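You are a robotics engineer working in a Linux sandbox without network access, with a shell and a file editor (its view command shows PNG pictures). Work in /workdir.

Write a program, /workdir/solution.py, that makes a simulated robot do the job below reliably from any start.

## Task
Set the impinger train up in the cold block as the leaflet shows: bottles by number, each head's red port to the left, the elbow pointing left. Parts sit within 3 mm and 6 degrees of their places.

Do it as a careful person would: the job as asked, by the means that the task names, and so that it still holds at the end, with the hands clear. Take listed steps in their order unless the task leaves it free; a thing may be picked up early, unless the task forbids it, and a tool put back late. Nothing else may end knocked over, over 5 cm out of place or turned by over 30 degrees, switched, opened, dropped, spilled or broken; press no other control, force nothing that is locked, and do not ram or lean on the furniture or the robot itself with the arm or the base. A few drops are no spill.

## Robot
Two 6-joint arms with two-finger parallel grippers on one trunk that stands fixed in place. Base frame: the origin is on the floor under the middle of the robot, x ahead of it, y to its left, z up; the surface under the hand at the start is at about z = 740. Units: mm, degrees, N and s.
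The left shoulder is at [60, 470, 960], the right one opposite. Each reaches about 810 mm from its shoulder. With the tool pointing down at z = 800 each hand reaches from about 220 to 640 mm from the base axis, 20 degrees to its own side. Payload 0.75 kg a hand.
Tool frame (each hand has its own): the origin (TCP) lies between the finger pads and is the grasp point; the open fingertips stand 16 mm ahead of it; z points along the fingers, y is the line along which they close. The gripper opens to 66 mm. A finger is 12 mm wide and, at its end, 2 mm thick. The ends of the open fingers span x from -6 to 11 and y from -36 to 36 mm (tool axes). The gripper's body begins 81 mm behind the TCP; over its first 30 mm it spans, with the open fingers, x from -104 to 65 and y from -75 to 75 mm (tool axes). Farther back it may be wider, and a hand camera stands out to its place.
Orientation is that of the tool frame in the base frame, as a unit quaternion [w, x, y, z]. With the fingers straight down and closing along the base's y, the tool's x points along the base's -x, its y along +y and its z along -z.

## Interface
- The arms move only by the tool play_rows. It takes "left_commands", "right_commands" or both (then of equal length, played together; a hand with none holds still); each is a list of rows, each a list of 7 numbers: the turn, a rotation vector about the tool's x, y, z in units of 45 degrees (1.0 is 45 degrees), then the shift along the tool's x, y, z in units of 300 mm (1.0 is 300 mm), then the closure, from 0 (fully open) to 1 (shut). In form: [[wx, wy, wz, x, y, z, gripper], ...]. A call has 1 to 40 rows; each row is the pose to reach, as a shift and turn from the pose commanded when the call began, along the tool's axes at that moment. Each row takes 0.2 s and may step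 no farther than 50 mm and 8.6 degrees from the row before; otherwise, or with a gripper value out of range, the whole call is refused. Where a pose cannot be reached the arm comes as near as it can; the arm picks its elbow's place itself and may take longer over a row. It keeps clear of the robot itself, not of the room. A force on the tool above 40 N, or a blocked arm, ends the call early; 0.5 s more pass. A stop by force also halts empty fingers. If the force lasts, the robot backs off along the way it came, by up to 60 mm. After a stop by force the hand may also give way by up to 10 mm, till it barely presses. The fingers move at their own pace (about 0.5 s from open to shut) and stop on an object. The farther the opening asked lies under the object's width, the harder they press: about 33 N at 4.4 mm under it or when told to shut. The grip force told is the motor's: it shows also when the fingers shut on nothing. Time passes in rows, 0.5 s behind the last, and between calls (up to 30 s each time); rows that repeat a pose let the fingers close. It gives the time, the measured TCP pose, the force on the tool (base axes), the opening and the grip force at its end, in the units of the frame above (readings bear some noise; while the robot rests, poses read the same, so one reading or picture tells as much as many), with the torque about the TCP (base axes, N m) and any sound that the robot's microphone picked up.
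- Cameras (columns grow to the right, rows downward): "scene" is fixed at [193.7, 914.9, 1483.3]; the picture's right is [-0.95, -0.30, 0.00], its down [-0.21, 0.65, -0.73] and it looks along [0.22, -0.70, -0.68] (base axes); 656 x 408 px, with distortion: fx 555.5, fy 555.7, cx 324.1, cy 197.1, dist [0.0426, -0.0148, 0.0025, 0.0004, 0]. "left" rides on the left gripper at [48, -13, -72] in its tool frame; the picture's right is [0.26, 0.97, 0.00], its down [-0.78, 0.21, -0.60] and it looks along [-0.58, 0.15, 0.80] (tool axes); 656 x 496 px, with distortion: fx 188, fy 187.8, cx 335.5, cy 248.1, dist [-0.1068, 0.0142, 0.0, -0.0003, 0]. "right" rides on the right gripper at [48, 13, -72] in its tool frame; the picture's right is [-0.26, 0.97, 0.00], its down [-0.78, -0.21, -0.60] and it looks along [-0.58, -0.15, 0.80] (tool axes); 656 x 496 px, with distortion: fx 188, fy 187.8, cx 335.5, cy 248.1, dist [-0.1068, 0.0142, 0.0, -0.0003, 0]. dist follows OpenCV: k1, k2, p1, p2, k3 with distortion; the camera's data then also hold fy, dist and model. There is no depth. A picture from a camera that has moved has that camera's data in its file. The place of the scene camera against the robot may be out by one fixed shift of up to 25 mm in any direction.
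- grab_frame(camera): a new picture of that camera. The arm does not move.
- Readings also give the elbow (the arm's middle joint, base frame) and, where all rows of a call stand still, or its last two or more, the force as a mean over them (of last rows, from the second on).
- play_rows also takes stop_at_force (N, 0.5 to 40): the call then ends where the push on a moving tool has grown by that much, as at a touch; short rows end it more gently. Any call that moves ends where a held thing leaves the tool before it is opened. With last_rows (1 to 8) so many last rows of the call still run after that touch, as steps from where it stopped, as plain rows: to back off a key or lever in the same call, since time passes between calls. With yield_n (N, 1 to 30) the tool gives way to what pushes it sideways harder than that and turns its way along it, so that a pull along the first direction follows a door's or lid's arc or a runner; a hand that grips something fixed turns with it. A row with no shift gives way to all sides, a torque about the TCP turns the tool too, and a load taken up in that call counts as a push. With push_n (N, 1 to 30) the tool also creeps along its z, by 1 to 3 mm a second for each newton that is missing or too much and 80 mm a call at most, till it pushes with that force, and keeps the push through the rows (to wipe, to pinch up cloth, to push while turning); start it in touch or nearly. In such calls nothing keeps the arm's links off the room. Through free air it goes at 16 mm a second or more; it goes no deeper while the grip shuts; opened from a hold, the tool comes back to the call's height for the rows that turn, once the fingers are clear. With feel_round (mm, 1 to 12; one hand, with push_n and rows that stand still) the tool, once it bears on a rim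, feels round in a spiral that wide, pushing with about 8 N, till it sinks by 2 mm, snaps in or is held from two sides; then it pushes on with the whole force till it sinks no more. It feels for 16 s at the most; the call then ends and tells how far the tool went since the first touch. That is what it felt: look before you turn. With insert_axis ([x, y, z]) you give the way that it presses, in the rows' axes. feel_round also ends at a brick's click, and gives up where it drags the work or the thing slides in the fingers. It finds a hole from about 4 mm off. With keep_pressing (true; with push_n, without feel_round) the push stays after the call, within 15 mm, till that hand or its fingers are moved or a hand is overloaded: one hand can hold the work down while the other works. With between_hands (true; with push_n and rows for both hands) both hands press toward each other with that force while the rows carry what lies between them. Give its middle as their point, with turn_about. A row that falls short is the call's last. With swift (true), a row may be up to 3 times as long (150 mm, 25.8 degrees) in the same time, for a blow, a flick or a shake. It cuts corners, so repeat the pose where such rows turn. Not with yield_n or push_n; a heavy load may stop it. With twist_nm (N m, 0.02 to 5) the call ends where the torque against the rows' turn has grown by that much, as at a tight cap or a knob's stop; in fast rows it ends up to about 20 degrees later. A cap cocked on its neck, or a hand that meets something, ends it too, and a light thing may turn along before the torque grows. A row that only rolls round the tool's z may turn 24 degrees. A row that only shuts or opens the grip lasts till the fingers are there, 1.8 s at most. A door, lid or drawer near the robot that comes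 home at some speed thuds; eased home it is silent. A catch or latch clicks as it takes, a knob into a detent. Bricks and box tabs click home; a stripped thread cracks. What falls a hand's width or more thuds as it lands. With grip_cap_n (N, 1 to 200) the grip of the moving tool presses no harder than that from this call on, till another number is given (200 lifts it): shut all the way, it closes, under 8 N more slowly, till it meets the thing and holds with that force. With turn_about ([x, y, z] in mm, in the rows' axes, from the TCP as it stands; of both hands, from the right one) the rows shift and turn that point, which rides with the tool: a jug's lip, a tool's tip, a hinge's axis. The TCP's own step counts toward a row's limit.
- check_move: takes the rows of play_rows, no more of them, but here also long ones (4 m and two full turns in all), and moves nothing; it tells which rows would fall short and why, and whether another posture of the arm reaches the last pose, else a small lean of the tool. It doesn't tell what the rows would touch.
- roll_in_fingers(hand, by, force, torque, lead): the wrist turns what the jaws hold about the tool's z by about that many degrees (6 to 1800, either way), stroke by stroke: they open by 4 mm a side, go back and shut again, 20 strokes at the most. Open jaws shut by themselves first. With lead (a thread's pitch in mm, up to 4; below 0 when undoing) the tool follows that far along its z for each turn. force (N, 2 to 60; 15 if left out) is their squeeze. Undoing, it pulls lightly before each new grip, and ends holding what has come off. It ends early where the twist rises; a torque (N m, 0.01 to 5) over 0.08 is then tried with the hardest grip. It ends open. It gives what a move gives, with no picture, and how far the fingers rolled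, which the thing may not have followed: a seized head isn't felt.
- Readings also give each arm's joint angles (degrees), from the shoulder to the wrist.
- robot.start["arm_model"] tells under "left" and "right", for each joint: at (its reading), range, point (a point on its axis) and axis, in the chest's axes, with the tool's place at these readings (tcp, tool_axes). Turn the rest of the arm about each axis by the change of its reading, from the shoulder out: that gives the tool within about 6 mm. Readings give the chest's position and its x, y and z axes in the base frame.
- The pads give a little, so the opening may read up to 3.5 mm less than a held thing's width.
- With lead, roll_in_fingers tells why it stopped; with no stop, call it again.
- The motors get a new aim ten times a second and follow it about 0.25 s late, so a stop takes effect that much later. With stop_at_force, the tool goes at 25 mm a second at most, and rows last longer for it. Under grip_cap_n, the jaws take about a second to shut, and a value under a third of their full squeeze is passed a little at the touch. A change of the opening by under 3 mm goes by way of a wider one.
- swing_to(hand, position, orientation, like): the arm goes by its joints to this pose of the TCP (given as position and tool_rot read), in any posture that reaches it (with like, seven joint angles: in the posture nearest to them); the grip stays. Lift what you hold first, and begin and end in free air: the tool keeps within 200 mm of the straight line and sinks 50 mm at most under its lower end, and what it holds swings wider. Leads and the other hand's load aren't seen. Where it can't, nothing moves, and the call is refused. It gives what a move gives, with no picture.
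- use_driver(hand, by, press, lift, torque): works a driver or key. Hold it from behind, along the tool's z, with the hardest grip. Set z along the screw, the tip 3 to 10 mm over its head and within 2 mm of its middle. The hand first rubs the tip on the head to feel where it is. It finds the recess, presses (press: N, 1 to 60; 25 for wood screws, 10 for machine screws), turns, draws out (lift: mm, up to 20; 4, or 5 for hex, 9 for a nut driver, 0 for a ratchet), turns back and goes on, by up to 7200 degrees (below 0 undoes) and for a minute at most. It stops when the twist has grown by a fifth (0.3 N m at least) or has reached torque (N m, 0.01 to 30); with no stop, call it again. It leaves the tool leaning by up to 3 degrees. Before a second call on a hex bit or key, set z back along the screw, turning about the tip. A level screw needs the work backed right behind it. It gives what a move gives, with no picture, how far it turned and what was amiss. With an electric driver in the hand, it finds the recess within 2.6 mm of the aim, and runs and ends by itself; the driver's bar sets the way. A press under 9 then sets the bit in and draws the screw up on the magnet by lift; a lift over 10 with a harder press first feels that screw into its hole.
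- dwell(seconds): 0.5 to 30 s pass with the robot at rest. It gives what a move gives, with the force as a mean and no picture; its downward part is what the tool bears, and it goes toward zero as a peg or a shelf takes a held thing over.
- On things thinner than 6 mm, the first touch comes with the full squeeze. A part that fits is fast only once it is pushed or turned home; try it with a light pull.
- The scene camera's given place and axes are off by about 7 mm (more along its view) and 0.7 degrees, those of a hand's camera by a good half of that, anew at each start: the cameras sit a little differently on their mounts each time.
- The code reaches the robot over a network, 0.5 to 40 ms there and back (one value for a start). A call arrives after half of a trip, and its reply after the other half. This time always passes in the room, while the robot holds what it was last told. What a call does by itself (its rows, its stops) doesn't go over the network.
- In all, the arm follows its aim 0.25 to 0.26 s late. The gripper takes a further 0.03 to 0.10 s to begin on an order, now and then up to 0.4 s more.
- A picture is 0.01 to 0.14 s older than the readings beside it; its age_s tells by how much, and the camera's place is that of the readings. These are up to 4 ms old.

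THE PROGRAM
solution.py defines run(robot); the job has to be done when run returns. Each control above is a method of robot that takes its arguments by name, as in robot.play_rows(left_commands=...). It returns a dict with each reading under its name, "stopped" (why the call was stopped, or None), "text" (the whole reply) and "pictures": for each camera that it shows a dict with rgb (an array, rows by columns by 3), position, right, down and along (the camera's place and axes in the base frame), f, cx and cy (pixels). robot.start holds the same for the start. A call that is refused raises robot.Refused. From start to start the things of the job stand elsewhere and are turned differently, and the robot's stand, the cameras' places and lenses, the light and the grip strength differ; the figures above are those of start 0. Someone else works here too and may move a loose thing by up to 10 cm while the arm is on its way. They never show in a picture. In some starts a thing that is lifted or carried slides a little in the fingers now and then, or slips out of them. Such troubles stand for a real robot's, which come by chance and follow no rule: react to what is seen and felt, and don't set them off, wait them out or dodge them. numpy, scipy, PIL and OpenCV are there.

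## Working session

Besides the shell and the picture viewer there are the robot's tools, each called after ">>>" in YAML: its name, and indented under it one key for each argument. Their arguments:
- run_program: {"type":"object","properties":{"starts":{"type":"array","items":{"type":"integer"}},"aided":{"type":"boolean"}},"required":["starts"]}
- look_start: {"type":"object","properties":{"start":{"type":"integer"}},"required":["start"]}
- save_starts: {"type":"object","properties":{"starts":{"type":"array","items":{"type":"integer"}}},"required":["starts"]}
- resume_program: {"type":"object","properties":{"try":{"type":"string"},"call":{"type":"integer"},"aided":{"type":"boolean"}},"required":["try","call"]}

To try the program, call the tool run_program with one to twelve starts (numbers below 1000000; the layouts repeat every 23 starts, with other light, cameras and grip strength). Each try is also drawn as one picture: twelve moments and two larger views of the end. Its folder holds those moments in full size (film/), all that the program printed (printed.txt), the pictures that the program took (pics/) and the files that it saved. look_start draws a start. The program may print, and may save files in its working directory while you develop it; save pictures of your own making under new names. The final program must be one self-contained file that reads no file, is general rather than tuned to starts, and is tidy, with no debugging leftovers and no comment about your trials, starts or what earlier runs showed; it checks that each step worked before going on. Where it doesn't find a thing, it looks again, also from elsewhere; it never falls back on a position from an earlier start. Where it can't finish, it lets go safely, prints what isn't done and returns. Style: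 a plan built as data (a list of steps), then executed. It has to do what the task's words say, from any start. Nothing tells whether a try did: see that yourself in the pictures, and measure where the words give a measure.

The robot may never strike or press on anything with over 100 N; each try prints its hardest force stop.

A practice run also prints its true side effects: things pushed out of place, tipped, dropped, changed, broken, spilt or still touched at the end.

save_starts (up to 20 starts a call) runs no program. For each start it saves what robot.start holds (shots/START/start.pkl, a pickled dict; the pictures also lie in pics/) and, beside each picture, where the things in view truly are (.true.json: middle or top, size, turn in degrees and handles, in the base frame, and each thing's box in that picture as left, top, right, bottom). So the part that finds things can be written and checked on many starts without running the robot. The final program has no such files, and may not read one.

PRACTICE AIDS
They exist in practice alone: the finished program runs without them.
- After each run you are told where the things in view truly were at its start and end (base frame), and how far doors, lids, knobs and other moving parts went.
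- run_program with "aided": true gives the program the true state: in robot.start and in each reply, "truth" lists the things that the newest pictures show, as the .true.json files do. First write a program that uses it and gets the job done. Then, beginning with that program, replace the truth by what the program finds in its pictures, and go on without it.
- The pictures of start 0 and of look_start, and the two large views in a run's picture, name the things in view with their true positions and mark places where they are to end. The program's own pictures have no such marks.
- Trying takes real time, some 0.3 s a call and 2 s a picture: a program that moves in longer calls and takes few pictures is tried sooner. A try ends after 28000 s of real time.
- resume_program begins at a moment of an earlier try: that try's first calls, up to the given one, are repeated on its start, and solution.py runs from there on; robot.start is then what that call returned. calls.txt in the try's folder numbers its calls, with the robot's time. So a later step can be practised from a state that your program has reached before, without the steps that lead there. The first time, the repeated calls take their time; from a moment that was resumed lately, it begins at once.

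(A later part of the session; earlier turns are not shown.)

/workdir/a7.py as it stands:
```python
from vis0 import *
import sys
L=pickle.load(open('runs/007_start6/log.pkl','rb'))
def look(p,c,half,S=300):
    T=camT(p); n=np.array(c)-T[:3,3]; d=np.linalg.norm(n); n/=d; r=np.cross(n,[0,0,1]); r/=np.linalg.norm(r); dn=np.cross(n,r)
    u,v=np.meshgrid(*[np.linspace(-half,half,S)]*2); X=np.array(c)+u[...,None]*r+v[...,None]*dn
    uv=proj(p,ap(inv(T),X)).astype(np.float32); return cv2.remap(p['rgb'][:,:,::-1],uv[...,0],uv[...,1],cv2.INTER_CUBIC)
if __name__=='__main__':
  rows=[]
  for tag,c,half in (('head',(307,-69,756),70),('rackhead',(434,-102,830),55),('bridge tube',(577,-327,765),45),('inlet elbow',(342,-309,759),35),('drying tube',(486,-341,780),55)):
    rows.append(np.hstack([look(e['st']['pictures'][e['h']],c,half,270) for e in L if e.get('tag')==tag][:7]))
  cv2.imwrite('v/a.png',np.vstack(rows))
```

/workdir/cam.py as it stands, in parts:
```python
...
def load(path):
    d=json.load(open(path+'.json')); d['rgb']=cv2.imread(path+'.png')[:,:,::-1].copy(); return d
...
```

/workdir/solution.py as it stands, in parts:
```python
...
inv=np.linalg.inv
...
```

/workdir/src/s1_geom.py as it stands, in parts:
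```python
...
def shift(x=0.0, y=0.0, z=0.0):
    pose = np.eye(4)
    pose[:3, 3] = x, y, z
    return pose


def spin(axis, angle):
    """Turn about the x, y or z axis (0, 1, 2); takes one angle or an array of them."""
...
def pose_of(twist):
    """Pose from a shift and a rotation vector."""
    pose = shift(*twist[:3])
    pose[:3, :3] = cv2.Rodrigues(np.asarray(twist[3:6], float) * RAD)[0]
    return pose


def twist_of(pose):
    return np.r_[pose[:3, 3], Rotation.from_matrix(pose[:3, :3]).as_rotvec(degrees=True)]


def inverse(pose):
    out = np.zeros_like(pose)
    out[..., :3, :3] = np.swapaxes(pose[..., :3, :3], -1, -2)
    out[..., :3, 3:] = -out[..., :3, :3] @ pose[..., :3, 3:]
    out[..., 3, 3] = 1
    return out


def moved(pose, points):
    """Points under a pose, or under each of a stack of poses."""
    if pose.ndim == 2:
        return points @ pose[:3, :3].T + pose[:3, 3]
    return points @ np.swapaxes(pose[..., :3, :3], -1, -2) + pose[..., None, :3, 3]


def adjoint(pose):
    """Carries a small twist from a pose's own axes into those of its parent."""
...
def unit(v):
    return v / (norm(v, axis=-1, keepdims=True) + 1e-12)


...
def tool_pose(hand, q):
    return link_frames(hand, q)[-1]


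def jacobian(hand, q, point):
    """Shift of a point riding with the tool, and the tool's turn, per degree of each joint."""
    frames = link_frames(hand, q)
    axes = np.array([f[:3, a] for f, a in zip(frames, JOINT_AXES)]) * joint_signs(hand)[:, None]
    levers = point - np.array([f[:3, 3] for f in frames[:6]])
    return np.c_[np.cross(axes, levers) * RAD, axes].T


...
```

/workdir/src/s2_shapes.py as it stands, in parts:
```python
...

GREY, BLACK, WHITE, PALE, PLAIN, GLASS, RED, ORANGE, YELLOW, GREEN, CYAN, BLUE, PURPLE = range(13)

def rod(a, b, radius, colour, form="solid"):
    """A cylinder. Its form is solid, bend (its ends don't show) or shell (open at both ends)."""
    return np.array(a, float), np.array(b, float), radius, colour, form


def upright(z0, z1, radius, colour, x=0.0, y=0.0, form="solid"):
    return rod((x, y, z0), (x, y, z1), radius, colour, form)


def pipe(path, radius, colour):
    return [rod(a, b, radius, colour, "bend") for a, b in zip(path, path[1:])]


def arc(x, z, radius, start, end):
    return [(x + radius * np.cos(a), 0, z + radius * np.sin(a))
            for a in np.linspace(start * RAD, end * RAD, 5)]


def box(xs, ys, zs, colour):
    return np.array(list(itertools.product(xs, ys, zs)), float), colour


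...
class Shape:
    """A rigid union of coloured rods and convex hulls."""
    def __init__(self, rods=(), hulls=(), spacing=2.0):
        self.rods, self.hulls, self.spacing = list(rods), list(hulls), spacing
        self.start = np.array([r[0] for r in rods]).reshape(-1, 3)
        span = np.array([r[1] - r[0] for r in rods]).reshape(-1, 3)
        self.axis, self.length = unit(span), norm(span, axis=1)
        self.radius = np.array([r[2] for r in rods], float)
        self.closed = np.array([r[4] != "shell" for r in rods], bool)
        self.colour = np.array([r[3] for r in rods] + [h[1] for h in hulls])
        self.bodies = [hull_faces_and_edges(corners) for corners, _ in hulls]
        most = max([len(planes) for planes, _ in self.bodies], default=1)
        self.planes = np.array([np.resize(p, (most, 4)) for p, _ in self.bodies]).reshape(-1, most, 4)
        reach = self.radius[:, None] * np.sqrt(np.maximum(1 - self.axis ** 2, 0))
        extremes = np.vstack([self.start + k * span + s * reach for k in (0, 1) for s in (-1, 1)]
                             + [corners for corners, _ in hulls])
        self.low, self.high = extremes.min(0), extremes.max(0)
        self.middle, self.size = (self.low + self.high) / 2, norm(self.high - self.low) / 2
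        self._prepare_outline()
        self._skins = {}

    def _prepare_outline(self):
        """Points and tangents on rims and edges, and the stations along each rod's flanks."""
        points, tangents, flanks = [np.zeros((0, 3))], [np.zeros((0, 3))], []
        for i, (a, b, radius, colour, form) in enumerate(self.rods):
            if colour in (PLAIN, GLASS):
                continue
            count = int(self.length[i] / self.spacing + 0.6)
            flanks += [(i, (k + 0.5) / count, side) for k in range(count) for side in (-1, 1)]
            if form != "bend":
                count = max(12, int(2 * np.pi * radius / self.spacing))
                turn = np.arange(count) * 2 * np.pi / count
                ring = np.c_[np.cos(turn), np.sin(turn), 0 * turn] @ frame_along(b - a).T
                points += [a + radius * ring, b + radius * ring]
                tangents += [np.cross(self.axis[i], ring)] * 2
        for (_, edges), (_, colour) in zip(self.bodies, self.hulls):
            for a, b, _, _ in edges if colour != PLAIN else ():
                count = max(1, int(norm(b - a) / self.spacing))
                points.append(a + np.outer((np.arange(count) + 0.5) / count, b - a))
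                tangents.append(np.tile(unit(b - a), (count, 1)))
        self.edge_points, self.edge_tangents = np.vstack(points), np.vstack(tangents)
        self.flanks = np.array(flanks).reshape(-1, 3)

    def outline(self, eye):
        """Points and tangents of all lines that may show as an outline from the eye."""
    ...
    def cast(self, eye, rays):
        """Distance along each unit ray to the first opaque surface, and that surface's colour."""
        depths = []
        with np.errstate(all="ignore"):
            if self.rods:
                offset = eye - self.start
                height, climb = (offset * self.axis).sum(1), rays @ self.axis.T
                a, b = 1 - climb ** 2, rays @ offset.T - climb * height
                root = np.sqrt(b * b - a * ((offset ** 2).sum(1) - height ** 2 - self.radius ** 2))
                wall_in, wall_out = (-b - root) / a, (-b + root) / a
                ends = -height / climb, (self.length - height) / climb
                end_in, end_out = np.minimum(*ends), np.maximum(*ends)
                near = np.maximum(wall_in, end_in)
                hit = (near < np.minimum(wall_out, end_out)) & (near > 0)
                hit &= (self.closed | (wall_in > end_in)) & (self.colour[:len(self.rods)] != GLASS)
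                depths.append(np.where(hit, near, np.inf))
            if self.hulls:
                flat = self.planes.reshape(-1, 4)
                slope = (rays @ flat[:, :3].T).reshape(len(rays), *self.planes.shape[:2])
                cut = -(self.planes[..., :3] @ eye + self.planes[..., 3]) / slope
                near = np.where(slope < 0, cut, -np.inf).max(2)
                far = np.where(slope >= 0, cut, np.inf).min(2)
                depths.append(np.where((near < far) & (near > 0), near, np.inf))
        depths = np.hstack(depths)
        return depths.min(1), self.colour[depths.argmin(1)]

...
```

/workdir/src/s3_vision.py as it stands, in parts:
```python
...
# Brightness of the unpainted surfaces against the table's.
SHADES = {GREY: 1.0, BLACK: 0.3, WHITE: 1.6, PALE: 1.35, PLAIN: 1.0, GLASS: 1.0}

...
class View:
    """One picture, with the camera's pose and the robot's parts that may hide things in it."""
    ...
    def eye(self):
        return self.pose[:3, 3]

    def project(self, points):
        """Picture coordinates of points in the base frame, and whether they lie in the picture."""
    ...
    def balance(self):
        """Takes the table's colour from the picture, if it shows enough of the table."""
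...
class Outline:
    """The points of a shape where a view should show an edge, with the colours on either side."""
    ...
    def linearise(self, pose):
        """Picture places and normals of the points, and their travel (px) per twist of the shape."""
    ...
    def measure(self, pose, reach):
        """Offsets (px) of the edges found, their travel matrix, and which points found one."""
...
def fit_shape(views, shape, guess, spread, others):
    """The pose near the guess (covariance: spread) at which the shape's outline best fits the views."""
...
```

View /workdir/v/a.png

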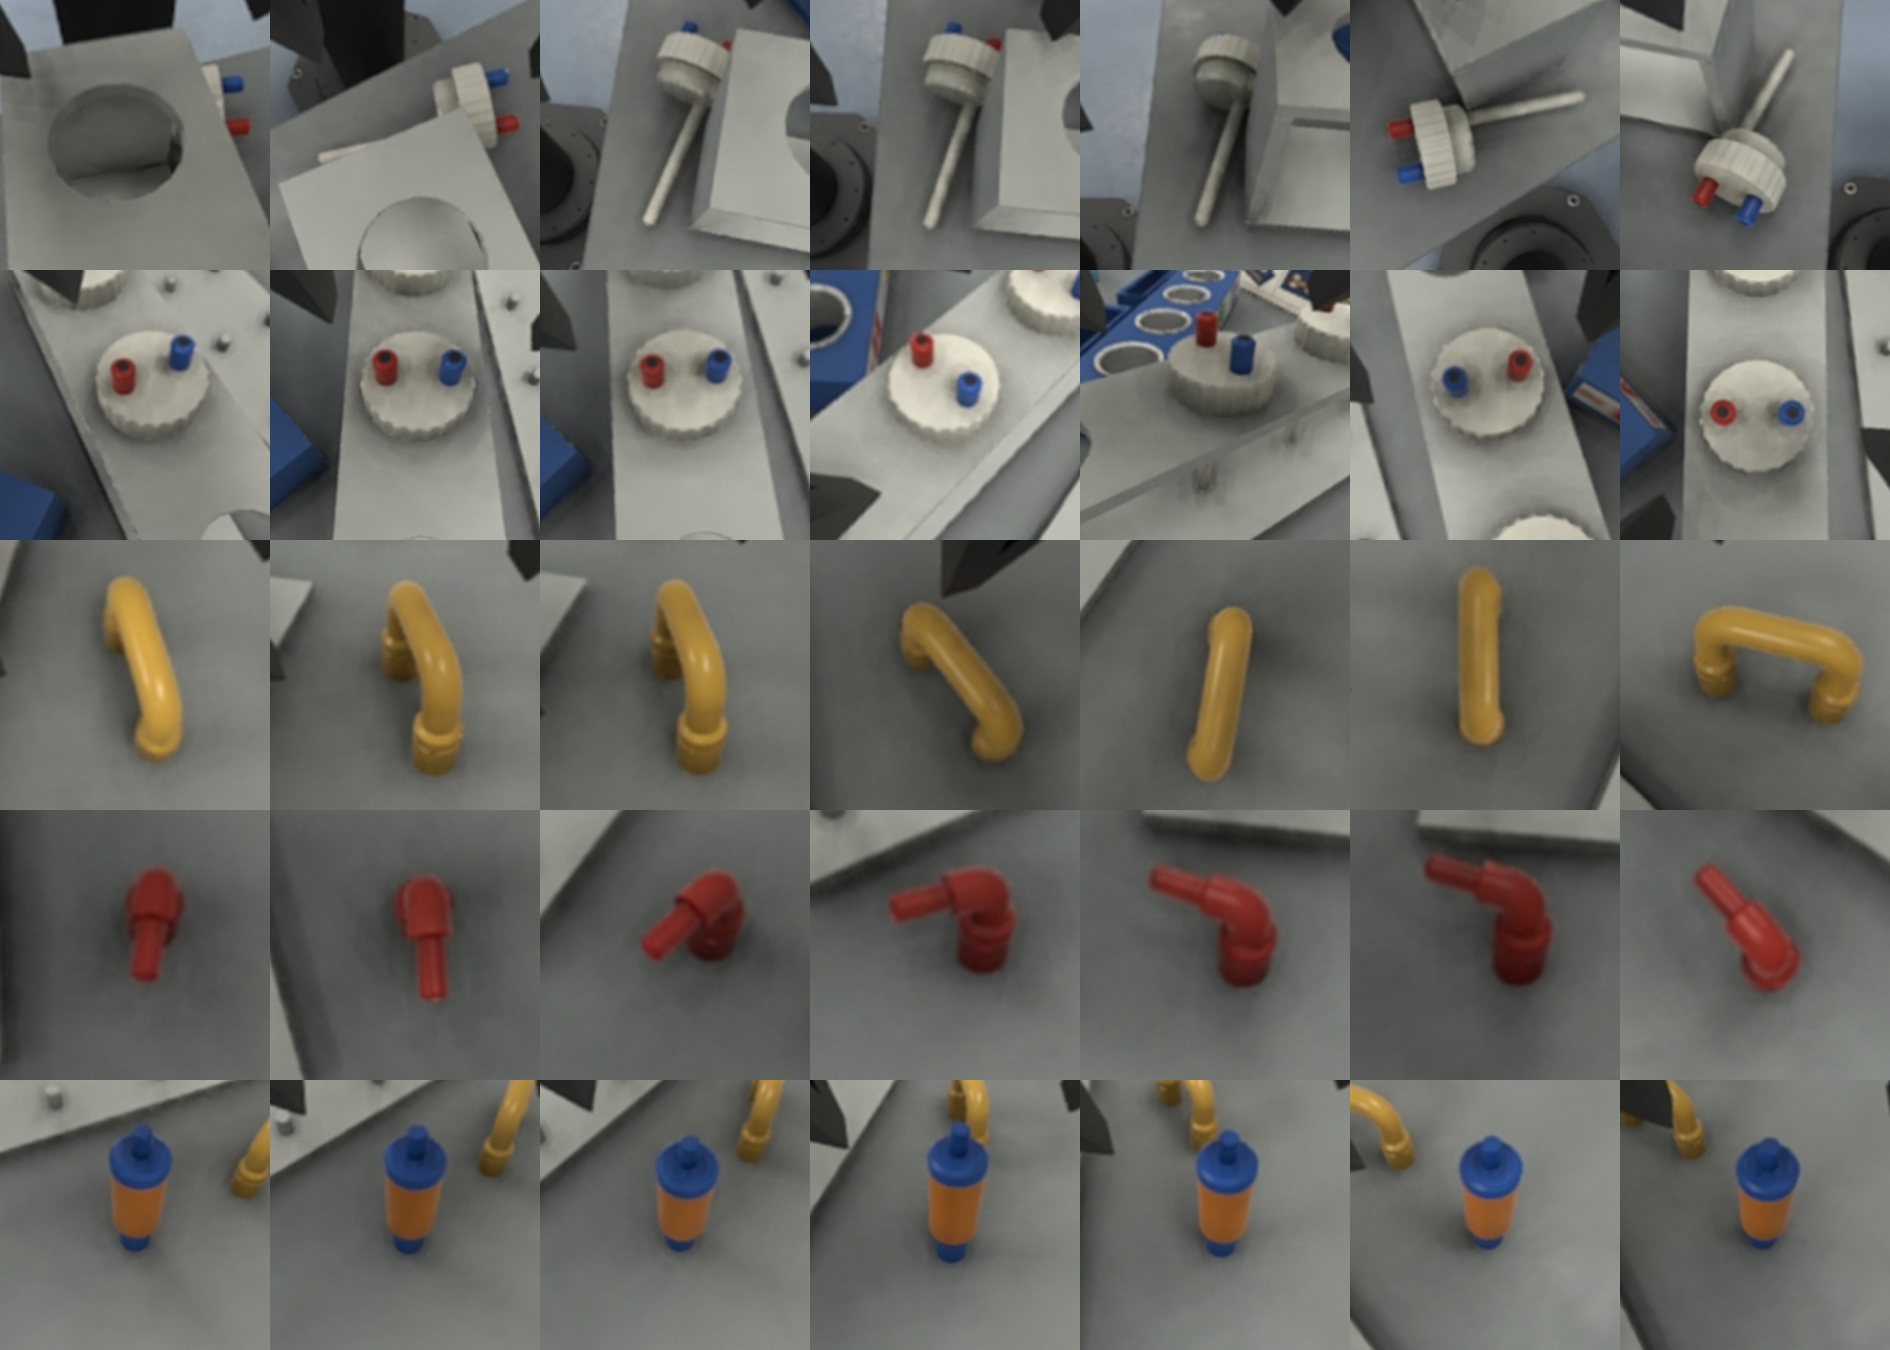

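View /workdir/v/b.png

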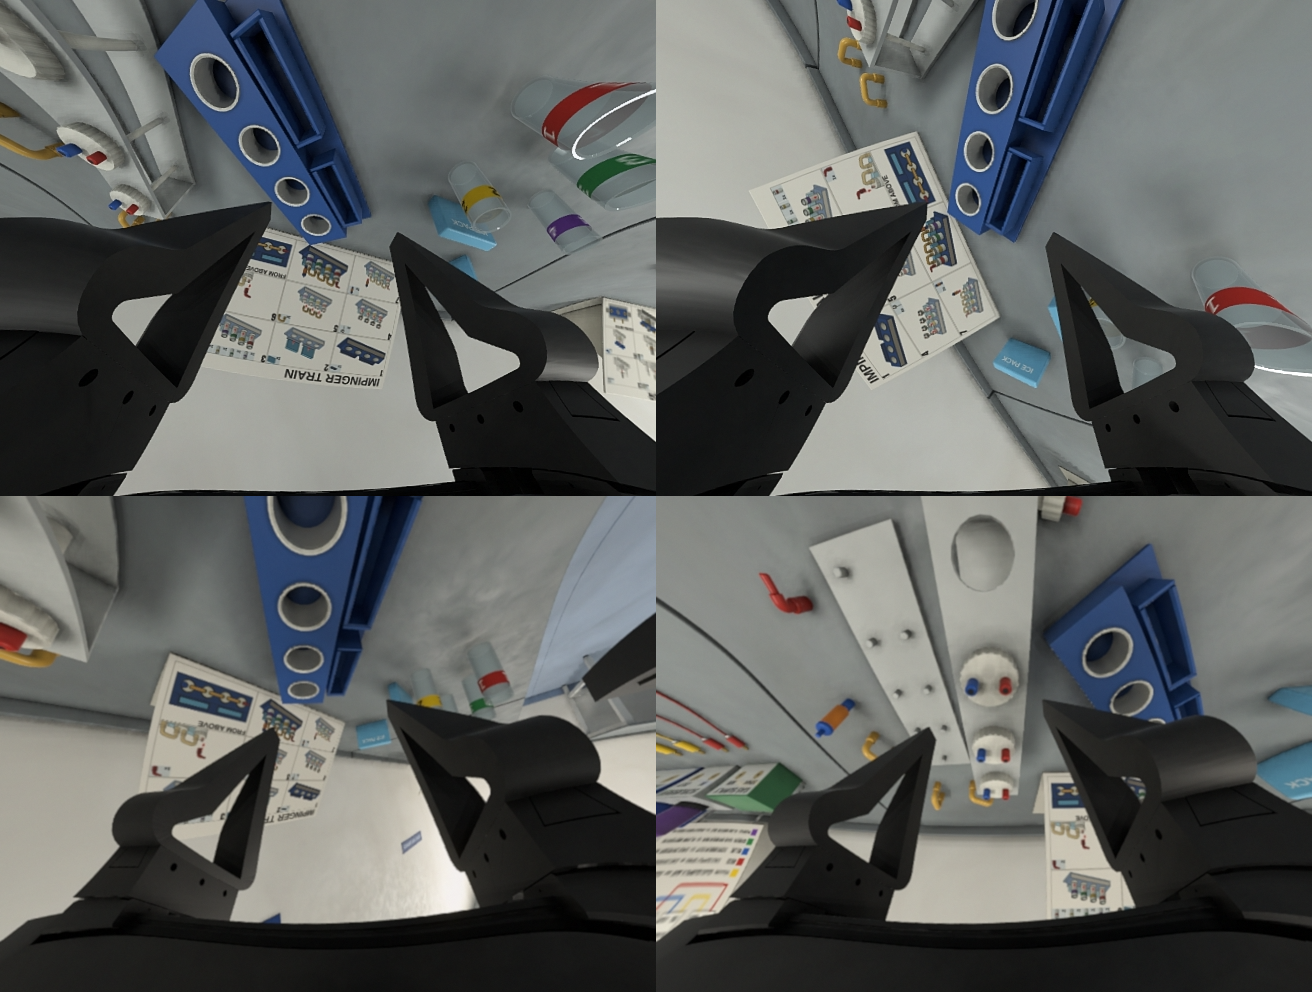

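```bash
cd /workdir; python - <<'E'
from a7 import *
def P(i): return L[i]['st']['pictures'][L[i]['h']]
r1=np.hstack([look(P(i),(514,92,763),150,460) for i in (3,9,21,29)])
r2=np.hstack([look(P(i),(514,92,763),150,460) for i in (74,86,94,102)])
r3=np.hstack([look(P(i),(373,337,790),75,230) for i in (37,39,41,43,45)]+[look(P(i),(537,360,777),85,230) for i in (61,65,69)])
cv2.imwrite('v/a.png',np.vstack([r1,r2,r3]))
E
```

```text
(no output)
```

View /workdir/v/a.png

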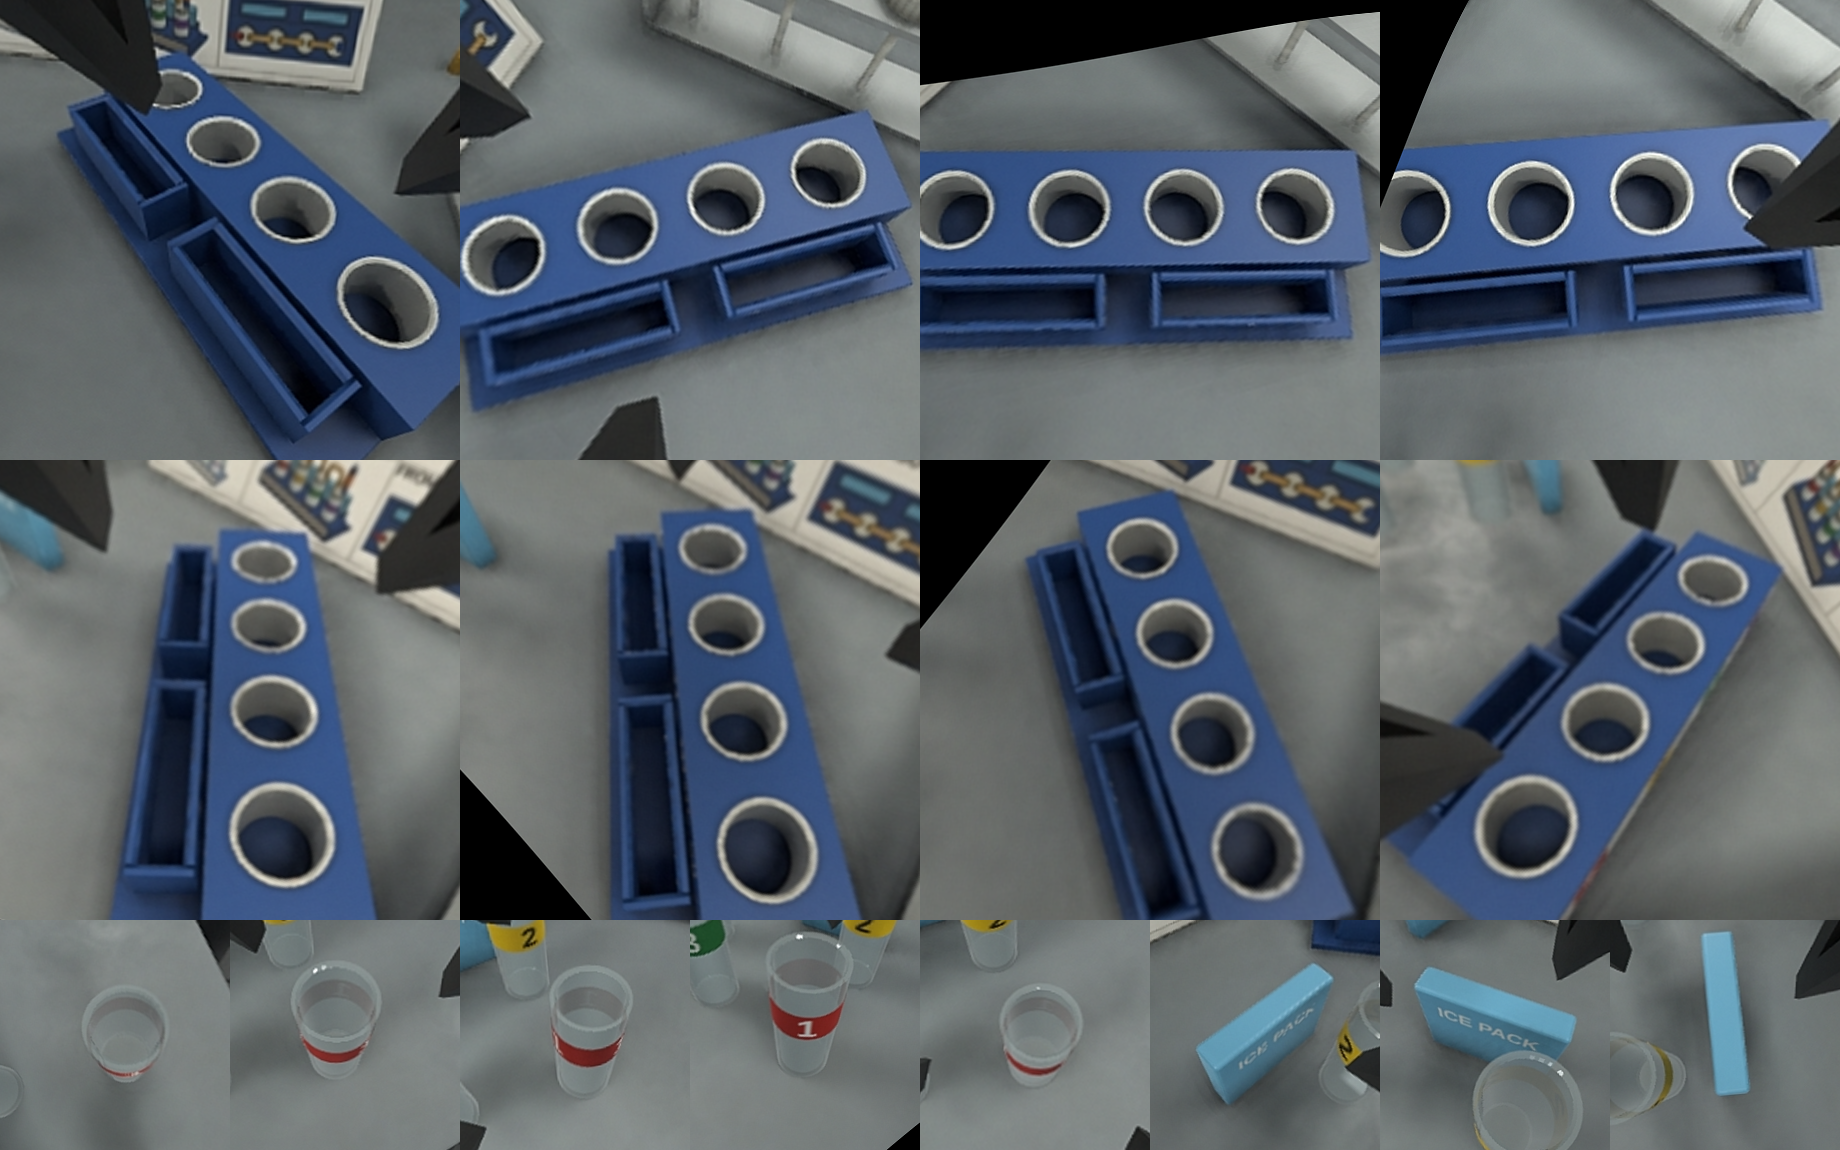

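```bash
cd /workdir; cat > build.py <<'E'
import glob,sys
def text(extra=()):
    return ''.join(open(f).read() for f in sorted(glob.glob('/workdir/src/s[0-9]*.py'))+list(extra))
if __name__=='__main__':
    open('/workdir/lib.py','w').write(text())
    if len(sys.argv)>1:
        open('/workdir/solution.py','w').write(text([a for a in sys.argv[1:] if a!='final']))
E
python - <<'E'
import re
p='src/s2_shapes.py'; s=open(p).read()
s=s.replace("GREY, BLACK, WHITE, PALE, PLAIN, GLASS, RED, ORANGE, YELLOW, GREEN, CYAN, BLUE, PURPLE = range(13)",
"# GREY may look like anything; PLAIN is known so roughly that no outline is sought next to it.\nGREY, BLACK, WHITE, PALE, PLAIN, RED, ORANGE, YELLOW, GREEN, CYAN, BLUE, PURPLE = COLOURS = range(12)")
s=s.replace('''"""A cylinder. Its form is solid, bend (its ends don't show) or shell (open at both ends)."""
    return np.array(a, float), np.array(b, float), radius, colour, form''','''"""A cylinder. Its form is solid, or bend if its ends don't show."""
    return np.array(a, float), np.array(b, float), radius, colour, form''')
s=s.replace('''def upright(z0, z1, radius, colour, x=0.0, y=0.0, form="solid"):
    return rod((x, y, z0), (x, y, z1), radius, colour, form)''','''def upright(z0, z1, radius, colour, x=0.0, y=0.0):
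    return rod((x, y, z0), (x, y, z1), radius, colour)''')
s=s.replace('''        self.closed = np.array([r[4] != "shell" for r in rods], bool)\n''','')
s=s.replace("if colour in (PLAIN, GLASS):","if colour == PLAIN:")
s=s.replace('''                hit &= (self.closed | (wall_in > end_in)) & (self.colour[:len(self.rods)] != GLASS)\n''','')
open(p,'w').write(s)
p='src/s3_vision.py'; s=open(p).read()
s=s.replace(", GLASS: 1.0}","}").replace("range(13)","COLOURS")
open(p,'w').write(s)
E
cat > src/s5_belief.py <<'E'


# ---------------------------------------------------------------- what is known, and how well

CAMERA_MOUNT = {"left": pose_of([48.33, -12.79, -72.33, -31.2, -23.98, 72.39]),
                "right": pose_of([48.33, 12.79, -72.33, -25.72, -33.39, 100.82])}
JOINT_PLAY = np.array([0.06, 0.12, 0.12, 0.2, 0.2, 0.2])


def variances(mm, degrees):
    """Covariance of a twist from its standard deviations, each one number or three."""
    return np.diag(np.r_[np.broadcast_to(mm, 3), np.broadcast_to(degrees, 3)] ** 2.0)


class Thing:
    """A rigid thing; its pose is in the base frame or, while a hand holds it, in that tool's."""

    def __init__(self, kind, pose):
        self.kind, self.pose, self.holder, self.slots = kind, pose, None, None


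class Belief:
    """A Kalman filter over both arms' joint errors, their cameras' mounts and all things' poses."""
    OFFSET, PLAY, MOUNT, BASE, ARM_SIZE = np.arange(6), np.arange(6, 12), np.arange(12, 18), np.arange(18, 21), 21
    ARM_PRIOR = np.r_[np.full(6, 1.8), JOINT_PLAY, np.full(3, 3.0), np.full(3, 0.35), np.full(3, 0.7)] ** 2

    def __init__(self):
        self.errors = {hand: np.zeros(self.ARM_SIZE) for hand in HANDS}
        self.first = {hand: i * self.ARM_SIZE for i, hand in enumerate(HANDS)}
        self.reading = {hand: None for hand in HANDS}
        self.things = []
        self.cov = np.diag(np.tile(self.ARM_PRIOR, 2))

    # ---- arms

    def arm_moved(self, hand, reading):
        """Takes new joint readings; the joints' play is forgotten as they turn."""
        if self.reading[hand] is not None:
            keep = np.exp(-np.abs(reading - self.reading[hand]) / 30)
            slots = self.first[hand] + self.PLAY
            self.errors[hand][self.PLAY] *= keep
            self.cov[slots] *= keep[:, None]
            self.cov[:, slots] *= keep
            self.cov[slots, slots] += JOINT_PLAY ** 2 * (1 - keep ** 2)
        self.reading[hand] = reading

    def joint_error(self, hand):
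        return self.errors[hand][self.OFFSET] + self.errors[hand][self.PLAY]

    def joints(self, hand):
        return self.reading[hand] + self.joint_error(hand)

    def tool(self, hand, q=None):
        return shift(*self.errors[hand][self.BASE]) @ tool_pose(hand, self.joints(hand) if q is None else q)

    def posture(self, hand, pose):
        return posture(hand, shift(*-self.errors[hand][self.BASE]) @ pose)

    def mount(self, hand):
        return CAMERA_MOUNT[hand] @ pose_of(self.errors[hand][self.MOUNT])

    def camera(self, hand):
        return self.tool(hand) @ self.mount(hand)

    def _tool_slope(self, hand):
        """The tool's twist about the base's origin per unit of every unknown."""
        slope, first = np.zeros((6, len(self.cov))), self.first[hand]
        slope[:, first + self.OFFSET] = slope[:, first + self.PLAY] = jacobian(hand, self.joints(hand), np.zeros(3))
        slope[:3, first + self.BASE] = np.eye(3)
        return slope

    def _camera_slope(self, hand):
        slope = self._tool_slope(hand)
        slope[:, self.first[hand] + self.MOUNT] = adjoint(self.camera(hand))
        return slope

    # ---- things

    def place(self, thing):
        return self.tool(thing.holder) @ thing.pose if thing.holder else thing.pose

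    def slope(self, thing, camera=None):
        """The thing's twist in its own axes, against the base or a camera, per unit of every unknown."""
        outer = self._tool_slope(thing.holder) if thing.holder else np.zeros((6, len(self.cov)))
        if camera:
            outer -= self._camera_slope(camera)
        slope = adjoint(inverse(self.place(thing))) @ outer
        if thing.slots is not None:
            slope[:, thing.slots] += np.eye(6)
        return slope

    def spread(self, thing, camera=None):
        slope = self.slope(thing, camera)
        return slope @ self.cov @ slope.T

    def add(self, thing, spread):
        thing.slots = len(self.cov) + np.arange(6)
        self.cov = np.pad(self.cov, (0, 6))
        self.things.append(thing)
        self.loosen(thing, spread)

    def remove(self, thing):
        self.cov = np.delete(np.delete(self.cov, thing.slots, 0), thing.slots, 1)
        self.things.remove(thing)
        for other in self.things:
            other.slots = other.slots - 6 * (other.slots[0] > thing.slots[0])
        thing.slots = None

    def loosen(self, thing, spread):
        self.cov[np.ix_(thing.slots, thing.slots)] += spread

    def hand_to(self, thing, holder):
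        """The thing goes into a hand, or out of it, at the place where it is."""
        place, slope = self.place(thing), self.slope(thing)
        if holder:
            slope -= adjoint(inverse(place)) @ self._tool_slope(holder)
        change = np.eye(len(self.cov))
        change[thing.slots] = slope
        self.cov = change @ self.cov @ change.T
        thing.holder, thing.pose = holder, inverse(self.tool(holder)) @ place if holder else place

    # ---- learning

    def learn(self, slope, information, evidence):
        """Takes in a measurement of slope @ unknowns, given in information form."""
        cross = self.cov @ slope.T
        damping = np.linalg.inv(np.eye(len(slope)) + information @ slope @ cross)
        change = cross @ damping @ evidence
        self.cov -= cross @ damping @ information @ cross.T
        self.cov = (self.cov + self.cov.T) / 2
        for hand in HANDS:
            self.errors[hand] += change[self.first[hand]:][:self.ARM_SIZE]
        for thing in self.things:
            thing.pose = thing.pose @ pose_of(change[thing.slots])

    def assume(self, thing, pose, spread, base=None):
        """Takes in that the thing has about this pose, in the base frame or on another thing."""
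        slope = self.slope(thing)
        if base:
            pose = self.place(base) @ pose
            slope -= adjoint(inverse(self.place(thing)) @ self.place(base)) @ self.slope(base)
        information = np.linalg.inv(spread)
        self.learn(slope, information, information @ twist_of(inverse(self.place(thing)) @ pose))

    def see(self, thing, hand, fit, floor):
        """Takes in a fit from that hand's camera, trusting it no better than floor."""
        evidence = fit.information @ twist_of(inverse(self.place(thing)) @ fit.pose) + fit.pull
        soften = np.linalg.inv(np.eye(6) + fit.information @ floor)
        self.learn(self.slope(thing, hand), soften @ fit.information, soften @ evidence)
E
cat > dims.py <<'E'
from lib import *
def block(d):
    return Shape([upright(5,d['rimz'],d['rimr'],WHITE,(i-1.5)*d['pitch'],d['wy']) for i in range(4)],
      [box((-150,150),(-60,60),(0,d['base']),BLUE),box((-d['bx'],d['bx']),(d['by0'],d['by1']),(0,d['top']),BLUE),box((-145,145),(-60.8,-59),(6,39),PLAIN)]+
      [box((s*d['sx0'],s*d['sx1']),(d['sy0'],d['sy1']),(0,d['sz']),BLUE) for s in(-1,1)],4.0)
block.d=dict(rimz=44.7,rimr=24.8,pitch=70,wy=-22,base=5,bx=150,by0=-60,by1=16,top=42,sx0=13,sx1=127,sy0=19,sy1=51,sz=46)
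def bottle(d,c=RED):
    return Shape([upright(0,100,20.6,GREY),upright(d['z0'],d['z1'],d['r'],c)])
bottle.d=dict(z0=52,z1=74,r=21.3)
def pack(d):
    h=np.array([d['x'],d['y'],d['z']]); pts=np.vstack([box(*[(-a,a) for a in h-d['c']*(1-np.eye(3)[k])],0)[0] for k in range(3)])+[0,0,37.5]
    return Shape([],[(pts,CYAN)],3.0)
pack.d=dict(x=50,y=10,z=37.5,c=1.7)
def head(d):
    return Shape([upright(0,d['caph'],d['capr'],WHITE),upright(-d['plugh'],0,d['plugr'],WHITE),upright(-d['stem'],-d['plugh'],d['stemr'],WHITE,-d['stemx']),
      upright(d['caph'],d['top'],d['portr'],RED,-d['portx']),upright(d['caph'],d['top'],d['portr'],BLUE,d['portx'])],spacing=1.5)
head.d=dict(caph=14,capr=21.7,plugh=12,plugr=17.5,stem=83,stemr=3,stemx=11.5,top=26,portr=4.25,portx=11.5)
def bridge(d):
    b=d['bend'];x=d['x']
    path=[(x,0,d['sh'])]+arc(x-b,d['bar']-b,b,0,90)+arc(b-x,d['bar']-b,b,90,180)+[(-x,0,d['sh'])]
    return Shape([upright(0,d['sh'],d['sr'],YELLOW,s*x) for s in(-1,1)]+pipe(path,d['r'],YELLOW),spacing=1.5)
bridge.d=dict(x=23.5,sh=16,sr=7.5,bend=12,bar=44,r=6)
def elbow(d):
    b=d['bend']
    path=[(0,0,d['sh'])]+arc(-b,d['bar']-b,b,0,90)
    return Shape([upright(0,d['sh'],d['sr'],RED),rod((-b+1,0,d['bar']),(-d['neck'],0,d['bar']),d['r'],RED),rod((-b,0,d['bar']),(-d['tip'],0,d['bar']),d['tr'],RED)]+pipe(path,d['r'],RED),spacing=1.5)
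elbow.d=dict(sh=16,sr=7.5,bend=10,bar=32,r=6,neck=13,tip=27.5,tr=4)
def dryer(d):
    return Shape([upright(0,d['z1'],d['sr'],BLUE),upright(d['z1'],d['z2'],d['br'],BLUE),upright(d['z2'],d['z3'],d['r'],ORANGE),upright(d['z3'],d['z4'],d['cr'],BLUE),upright(d['z4'],d['z5'],d['nr'],BLUE)],spacing=1.5)
dryer.d=dict(z1=15,z2=18,z3=64,z4=70,z5=80,sr=7.5,br=9,r=10.5,cr=11.5,nr=4)
def finger(d,s=1):
    # pad plane y=0, body toward s*y
    pts=[(x,s*y,z) for z,xs,ys in((d['tip'],(d['x0'],d['x1']),(d['i0'],d['t0'])),(-20,(d['x2'],d['x3']),(d['i1'],d['t1']))) for x in xs for y in ys]
    return Shape([],[(np.array(pts,float),BLACK)],1.5)
finger.d=dict(tip=16,x0=-3.5,x1=8.5,t0=2,i0=0,x2=-14,x3=18,t1=12,i1=0)
E
cat > dv.py <<'E'
import pickle,time,sys
from lib import *
np.set_printoptions(suppress=True,precision=2,linewidth=170)
def read_pose(st,h):
    q=st[h+'_tool_rot']; T=shift(*st[h+'_position']); T[:3,:3]=Rotation.from_quat([q[1],q[2],q[3],q[0]]).as_matrix(); return T
def crop(view,c,half,S=300,draw=()):
    n=unit(np.array(c)-view.eye); r=unit(np.cross(n,[0,0,1.])); dn=np.cross(n,r)
    u,v=np.meshgrid(*[np.linspace(-half,half,S)]*2); X=np.array(c)+u[...,None]*r+v[...,None]*dn
    uv=view.project(X)[0].astype(np.float32); im=cv2.remap(np.ascontiguousarray(view.rgb[:,:,::-1]),uv[...,0],uv[...,1],cv2.INTER_CUBIC)
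    for P,col in draw:
        d=P-view.eye; X=view.eye+d*(norm(np.array(c)-view.eye)/(d@n))[:,None]-c
        for a,b in (np.c_[X@r,X@dn]/half+1)*(S-1)/2:
            if 0<=a<S-1 and 0<=b<S-1: im[int(round(b)),int(round(a))]=col; im[int(round(b)),int(round(a))+1]=col
    return im
def sheet(ims,n,name='v/a.png'):
    ims=list(ims); ims+=[0*ims[0]]*(-len(ims)%n)
    cv2.imwrite('/workdir/'+name,np.vstack([np.hstack(ims[i:i+n]) for i in range(0,len(ims),n)]))
E
cat > b1.py <<'E'
from dv import *
import dims
L=pickle.load(open('runs/007_start6/log.pkl','rb'))
shots=[(i,e['h'],e['tag'],e['st']['pictures'][e['h']],posture(e['h'],read_pose(e['st'],e['h'])),e['st'][e['h']+'_width']) for i,e in enumerate(L) if e['kind']=='pic']
pickle.dump(shots,open('shots007.pkl','wb'))
B=Belief(); S=dims.block(dims.block.d); th=Thing(S,shift(514,92,740)@spin(2,37)); B.add(th,variances((.4,.4,.1),(.02,.02,.3)))
for rep in range(2):
  for i,h,tag,p,q,w in shots:
    if tag!='block': continue
    t=time.time(); B.arm_moved(h,q); v=View(p,B.camera(h)); v.balance(); sp=B.spread(th,h)
    f=fit_shape([v],S,th.pose,sp+variances(.3,.1),[])
    d=twist_of(inverse(th.pose)@f.pose)
    if f.support>.5: B.see(th,h,f,variances(.15,.1))
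    print(i,h,'%.2f'%f.support,f.count,d,np.sqrt(np.diag(sp)),v.grey,'%.2f'%(time.time()-t))
  print(B.errors); break
E
python build.py; python b1.py
```

```text
3 left 0.91 289 [ 8.9  -4.26  9.37 -0.04 -3.1  -1.36] [20.72 20.4  22.45  3.13  1.82  2.63] [103. 109. 108.] 0.04
5 left 0.94 293 [ 0.96  1.04 -0.81  0.19 -0.21 -0.06] [1.46 1.51 0.97 0.35 0.2  0.22] [107. 113. 112.] 0.03
7 left 0.94 405 [-0.74  0.55  1.43  0.45  0.29 -0.11] [1.91 2.21 1.59 0.36 0.23 0.28] [122. 128. 126.] 0.03
9 left 0.96 419 [-1.46  1.71 -0.95  0.4  -0.04 -0.19] [2.68 2.16 1.67 0.31 0.29 0.3 ] [118. 124. 122.] 0.03
11 left 0.92 260 [-1.64 -0.03 -1.31  0.02 -0.11 -0.1 ] [1.28 1.58 1.32 0.24 0.21 0.2 ] [118. 125. 124.] 0.03
13 left 0.96 259 [ 0.41  0.54 -0.96  0.06 -0.18  0.13] [1.23 1.43 1.39 0.23 0.21 0.22] [115. 122. 121.] 0.02
15 left 0.92 229 [1.7  0.07 2.   0.16 0.02 0.01] [2.25 2.22 1.64 0.36 0.31 0.26] [115. 122. 121.] 0.03
17 left 0.96 338 [ 1.42  0.85 -0.22  0.31 -0.05  0.06] [1.65 1.43 0.74 0.23 0.22 0.21] [116. 123. 122.] 0.03
19 left 0.80 234 [-0.4  -0.92 -1.53 -0.24  0.48 -0.09] [0.78 1.02 1.08 0.2  0.14 0.12] [110. 118. 117.] 0.03
21 left 0.96 428 [-0.18  2.89 -0.25  0.49 -0.05  0.11] [1.37 1.89 1.6  0.29 0.2  0.22] [115. 121. 120.] 0.04
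23 left 0.94 320 [-1.16 -1.25 -0.57  0.11  0.06 -0.05] [1.75 2.11 1.64 0.31 0.28 0.27] [110.  115.  113.5] 0.03
25 left 0.99 327 [-1.    0.8  -1.09  0.45  0.09 -0.02] [1.01 1.68 1.82 0.28 0.22 0.18] [126. 132. 130.] 0.03
27 left 0.94 303 [ 0.81 -0.09 -0.3   0.   -0.05  0.01] [1.54 1.86 1.61 0.27 0.24 0.21] [124. 131. 129.] 0.03
29 left 0.90 250 [ 0.77 -1.86  2.25  0.05 -0.08  0.06] [1.42 1.7  1.42 0.28 0.23 0.21] [131. 138. 137.] 0.03
31 left 0.93 327 [ 0.47 -0.83 -0.67 -0.03 -0.02 -0.  ] [0.97 1.16 0.67 0.19 0.15 0.16] [117. 123. 122.] 0.03
33 left 0.96 362 [-1.31  1.26 -0.13  0.22  0.08  0.03] [1.46 0.96 0.92 0.18 0.21 0.19] [114. 120. 118.] 0.03
74 right 0.95 340 [ 5.81 -1.17 -0.77  2.4   0.59 -1.45] [19.6  25.22 28.18  2.11  3.09  2.44] [134. 139. 135.] 0.03
76 right 0.78 275 [ 0.31  2.3  -1.02 -0.67  0.11  0.29] [1.59 0.89 1.29 0.24 0.24 0.2 ] [125. 129. 125.] 0.03
78 right 0.82 198 [ 3.14  1.32  0.17 -0.51 -0.51  0.11] [1.02 1.21 1.03 0.25 0.18 0.2 ] [110.  113.5 110. ] 0.03
80 right 0.88 283 [-0.52 -1.4  -1.23 -0.61 -0.02 -0.12] [1.18 1.81 1.43 0.27 0.19 0.22] [117. 121. 117.] 0.03
82 right 0.92 270 [ 1.43  0.39  1.67  0.07 -0.32 -0.12] [1.99 1.51 1.89 0.24 0.29 0.25] [129. 134. 130.] 0.03
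84 right 0.93 324 [ 0.61 -0.24  1.09  0.12 -0.09 -0.28] [1.48 1.73 1.37 0.25 0.22 0.21] [113. 117. 113.] 0.03
86 right 0.94 327 [-0.06 -0.42  0.84  0.34  0.03  0.12] [1.32 1.33 1.15 0.23 0.22 0.17] [123. 127. 123.] 0.03
88 right 0.95 397 [ 0.69 -3.24  1.23  0.06 -0.26 -0.04] [1.75 1.96 1.67 0.27 0.28 0.24] [118. 121. 117.] 0.04
90 right 0.94 313 [-0.   -0.86 -0.84  0.1  -0.09  0.07] [1.16 1.26 1.3  0.22 0.18 0.18] [117. 121. 117.] 0.03
92 right 0.93 285 [-1.35 -1.    0.38  0.04  0.34 -0.29] [1.15 1.72 1.5  0.26 0.19 0.21] [136. 139. 134.] 0.02
94 right 0.96 412 [-0.1  -0.07  0.24 -0.13  0.17 -0.09] [1.51 1.3  1.6  0.21 0.24 0.15] [123. 125. 120.] 0.03
96 right 0.61 156 [-0.22 -0.2  -1.34 -0.25 -0.15  0.  ] [1.17 1.51 1.34 0.24 0.22 0.2 ] [127. 130. 126.] 0.03
98 right 0.78 219 [ 0.01 -0.42 -1.82 -0.6  -0.1   0.  ] [1.92 1.55 2.04 0.26 0.28 0.24] [121. 126. 122.] 0.03
100 right 0.69 191 [-2.76 -0.45 -0.16 -0.14  0.56  0.02] [1.5  1.75 1.77 0.25 0.25 0.2 ] [122.  126.  122.5] 0.03
102 right 0.76 191 [ 0.51 -0.43  0.51 -0.22  0.13 -0.02] [0.81 0.75 0.72 0.17 0.15 0.18] [124. 128. 124.] 0.02
104 right 0.75 196 [ 1.09 -3.14 -0.83 -0.59  0.06 -0.2 ] [1.16 1.59 1.09 0.24 0.2  0.22] [120. 125. 121.] 0.03
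{'left': array([-0.87, -0.54,  1.02,  3.22, -1.79, -0.1 , -0.01,  0.03,  0.02,  0.04, -0.  , -0.08,  0.94, -2.69,  1.19,  0.4 ,  0.26,  0.19, -1.24,  1.65, -0.6 ]), 'right': array([  0.22,   0.36,   0.21,  -0.71,  -0.85,  -1.02,  -0.01,   0.04,   0.02,   0.35,  -0.1 ,  -0.09,   2.64,  -1.21, -10.49,   0.09,   0.1 ,  -0.01,   0.09,  -0.4 ,
        -0.15])}
```

```bash
cd /workdir; cat > ba.py <<'E'
from dv import *
from scipy.spatial import cKDTree
def dim_travel(o,pose,fn,d,keys,uv,normal):
    eye=moved(inverse(pose),o.view.eye); out=[]
    for k in keys:
        S=SH[k]; P=S.outline(eye)[0]; j=cKDTree(P).query(o.points)[1]; ok=norm(P[j]-o.points,axis=1)<.02
        out.append(((o.view.project(moved(pose,P[j]))[0]-uv)*normal).sum(1)/.005*ok)
    return np.array(out).T
SH={}
def ba(fn,keys,groups,viewsd,dsd=2.,iters=6,reach=2.5,others=[]):
    """groups: list of [pose, posecov, views]; each view gets own twist with covariance viewsd"""
    d=dict(fn.d); d0=dict(d); nk=len(keys); G=len(groups)
    tw=[[np.zeros(6) for v in g[2]] for g in groups]; gp=[np.zeros(6) for g in groups]
    for it in range(iters):
        S=fn(d)
        for k in keys: SH[k]=fn({**d,k:d[k]+.005})
        n=nk+6*G+6*sum(len(g[2]) for g in groups); H=np.zeros((n,n)); b=np.zeros(n); at=nk+6*G; res=[]
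        H[:nk,:nk]=np.eye(nk)/dsd**2; b[:nk]=np.array([d0[k]-d[k] for k in keys])/dsd**2
        for gi,g in enumerate(groups):
            s=slice(nk+6*gi,nk+6*gi+6); I=np.linalg.inv(g[1]); H[s,s]+=I; b[s]-=I@gp[gi]
            for vi,v in enumerate(g[2]):
                pose=g[0]@pose_of(gp[gi]+tw[gi][vi]); o=Outline(v,S,pose,others); sv=slice(at,at+6); I=np.linalg.inv(viewsd); H[sv,sv]+=I; b[sv]-=I@tw[gi][vi]
                if len(o.points)>5:
                    f,tr,trust,hid=o.measure(pose,reach); uv,nm,_=o.linearise(pose)
                    J=np.zeros((len(f),n)); J[:,:nk]=dim_travel(o,pose,fn,d,keys,uv,nm); J[:,s]=tr; J[:,sv]=tr
                    w=trust/(1+(f/.7)**2)/.5**2; H+=J.T@(J*w[:,None]); b+=J.T@(w*f); res.append(f[trust>.3])
                at+=6
        x=np.linalg.solve(H,b); at=nk+6*G
        for i,k in enumerate(keys): d[k]+=x[i]
        for gi,g in enumerate(groups):
            gp[gi]+=x[nk+6*gi:nk+6*gi+6]
            for vi in range(len(g[2])): tw[gi][vi]+=x[at:at+6]; at+=6
    sd=np.sqrt(np.diag(np.linalg.inv(H)))[:nk]
    print(' '.join('%s=%.2f(%.2f)'%(k,d[k],s) for k,s in zip(keys,sd)),'med res %.2f'%np.median(np.abs(np.concatenate(res))))
    return d,[[g[0]@pose_of(gp[gi]+t) for t in tw[gi]] for gi,g in enumerate(groups)]
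def overlay(v,S,pose,half,size=300,others=[],c=None):
    o=Outline(v,S,pose,others)
    return crop(v,moved(pose,S.middle if c is None else np.array(c,float)),half,size,[(moved(pose,o.points),(0,255,0))])
E
cat > b2.py <<'E'
from ba import *
import dims
shots=pickle.load(open('shots007.pkl','rb'))
B=Belief(); S=dims.block(dims.block.d); th=Thing(S,shift(514,92,740)@spin(2,37)); B.add(th,variances((.4,.4,.1),(.02,.02,.3)))
V=[]
for i,h,tag,p,q,w in shots:
    if tag!='block': continue
    B.arm_moved(h,q); v=View(p,B.camera(h)); v.balance(); sp=B.spread(th,h)
    f=fit_shape([v],S,th.pose,sp+variances(.3,.1),[]); B.see(th,h,f,variances(.15,.1))
    v.pose=th.pose@inverse(f.pose)@v.pose; v.T=th.pose; v.pose=inverse(th.pose)@v.pose; V.append(v)
keys=[k for k in dims.block.d if k not in('pitch','wy')]
d,P=ba(dims.block,keys,[[np.eye(4),variances(.01,.01),V]],variances(5,2),iters=8)
S=dims.block(d)
sheet([overlay(V[i],S,P[0][i],165,600) for i in (0,3,9,16,22,30)],3)
E
python b2.py
```

```text
rimz=43.11(0.16) rimr=24.81(0.01) base=5.43(0.20) bx=149.99(0.03) by0=-59.95(0.04) by1=13.52(0.05) top=40.85(0.16) sx0=14.77(0.14) sx1=125.66(0.09) sy0=19.26(0.15) sy1=49.50(0.06) sz=41.56(0.18) med res 0.11
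```

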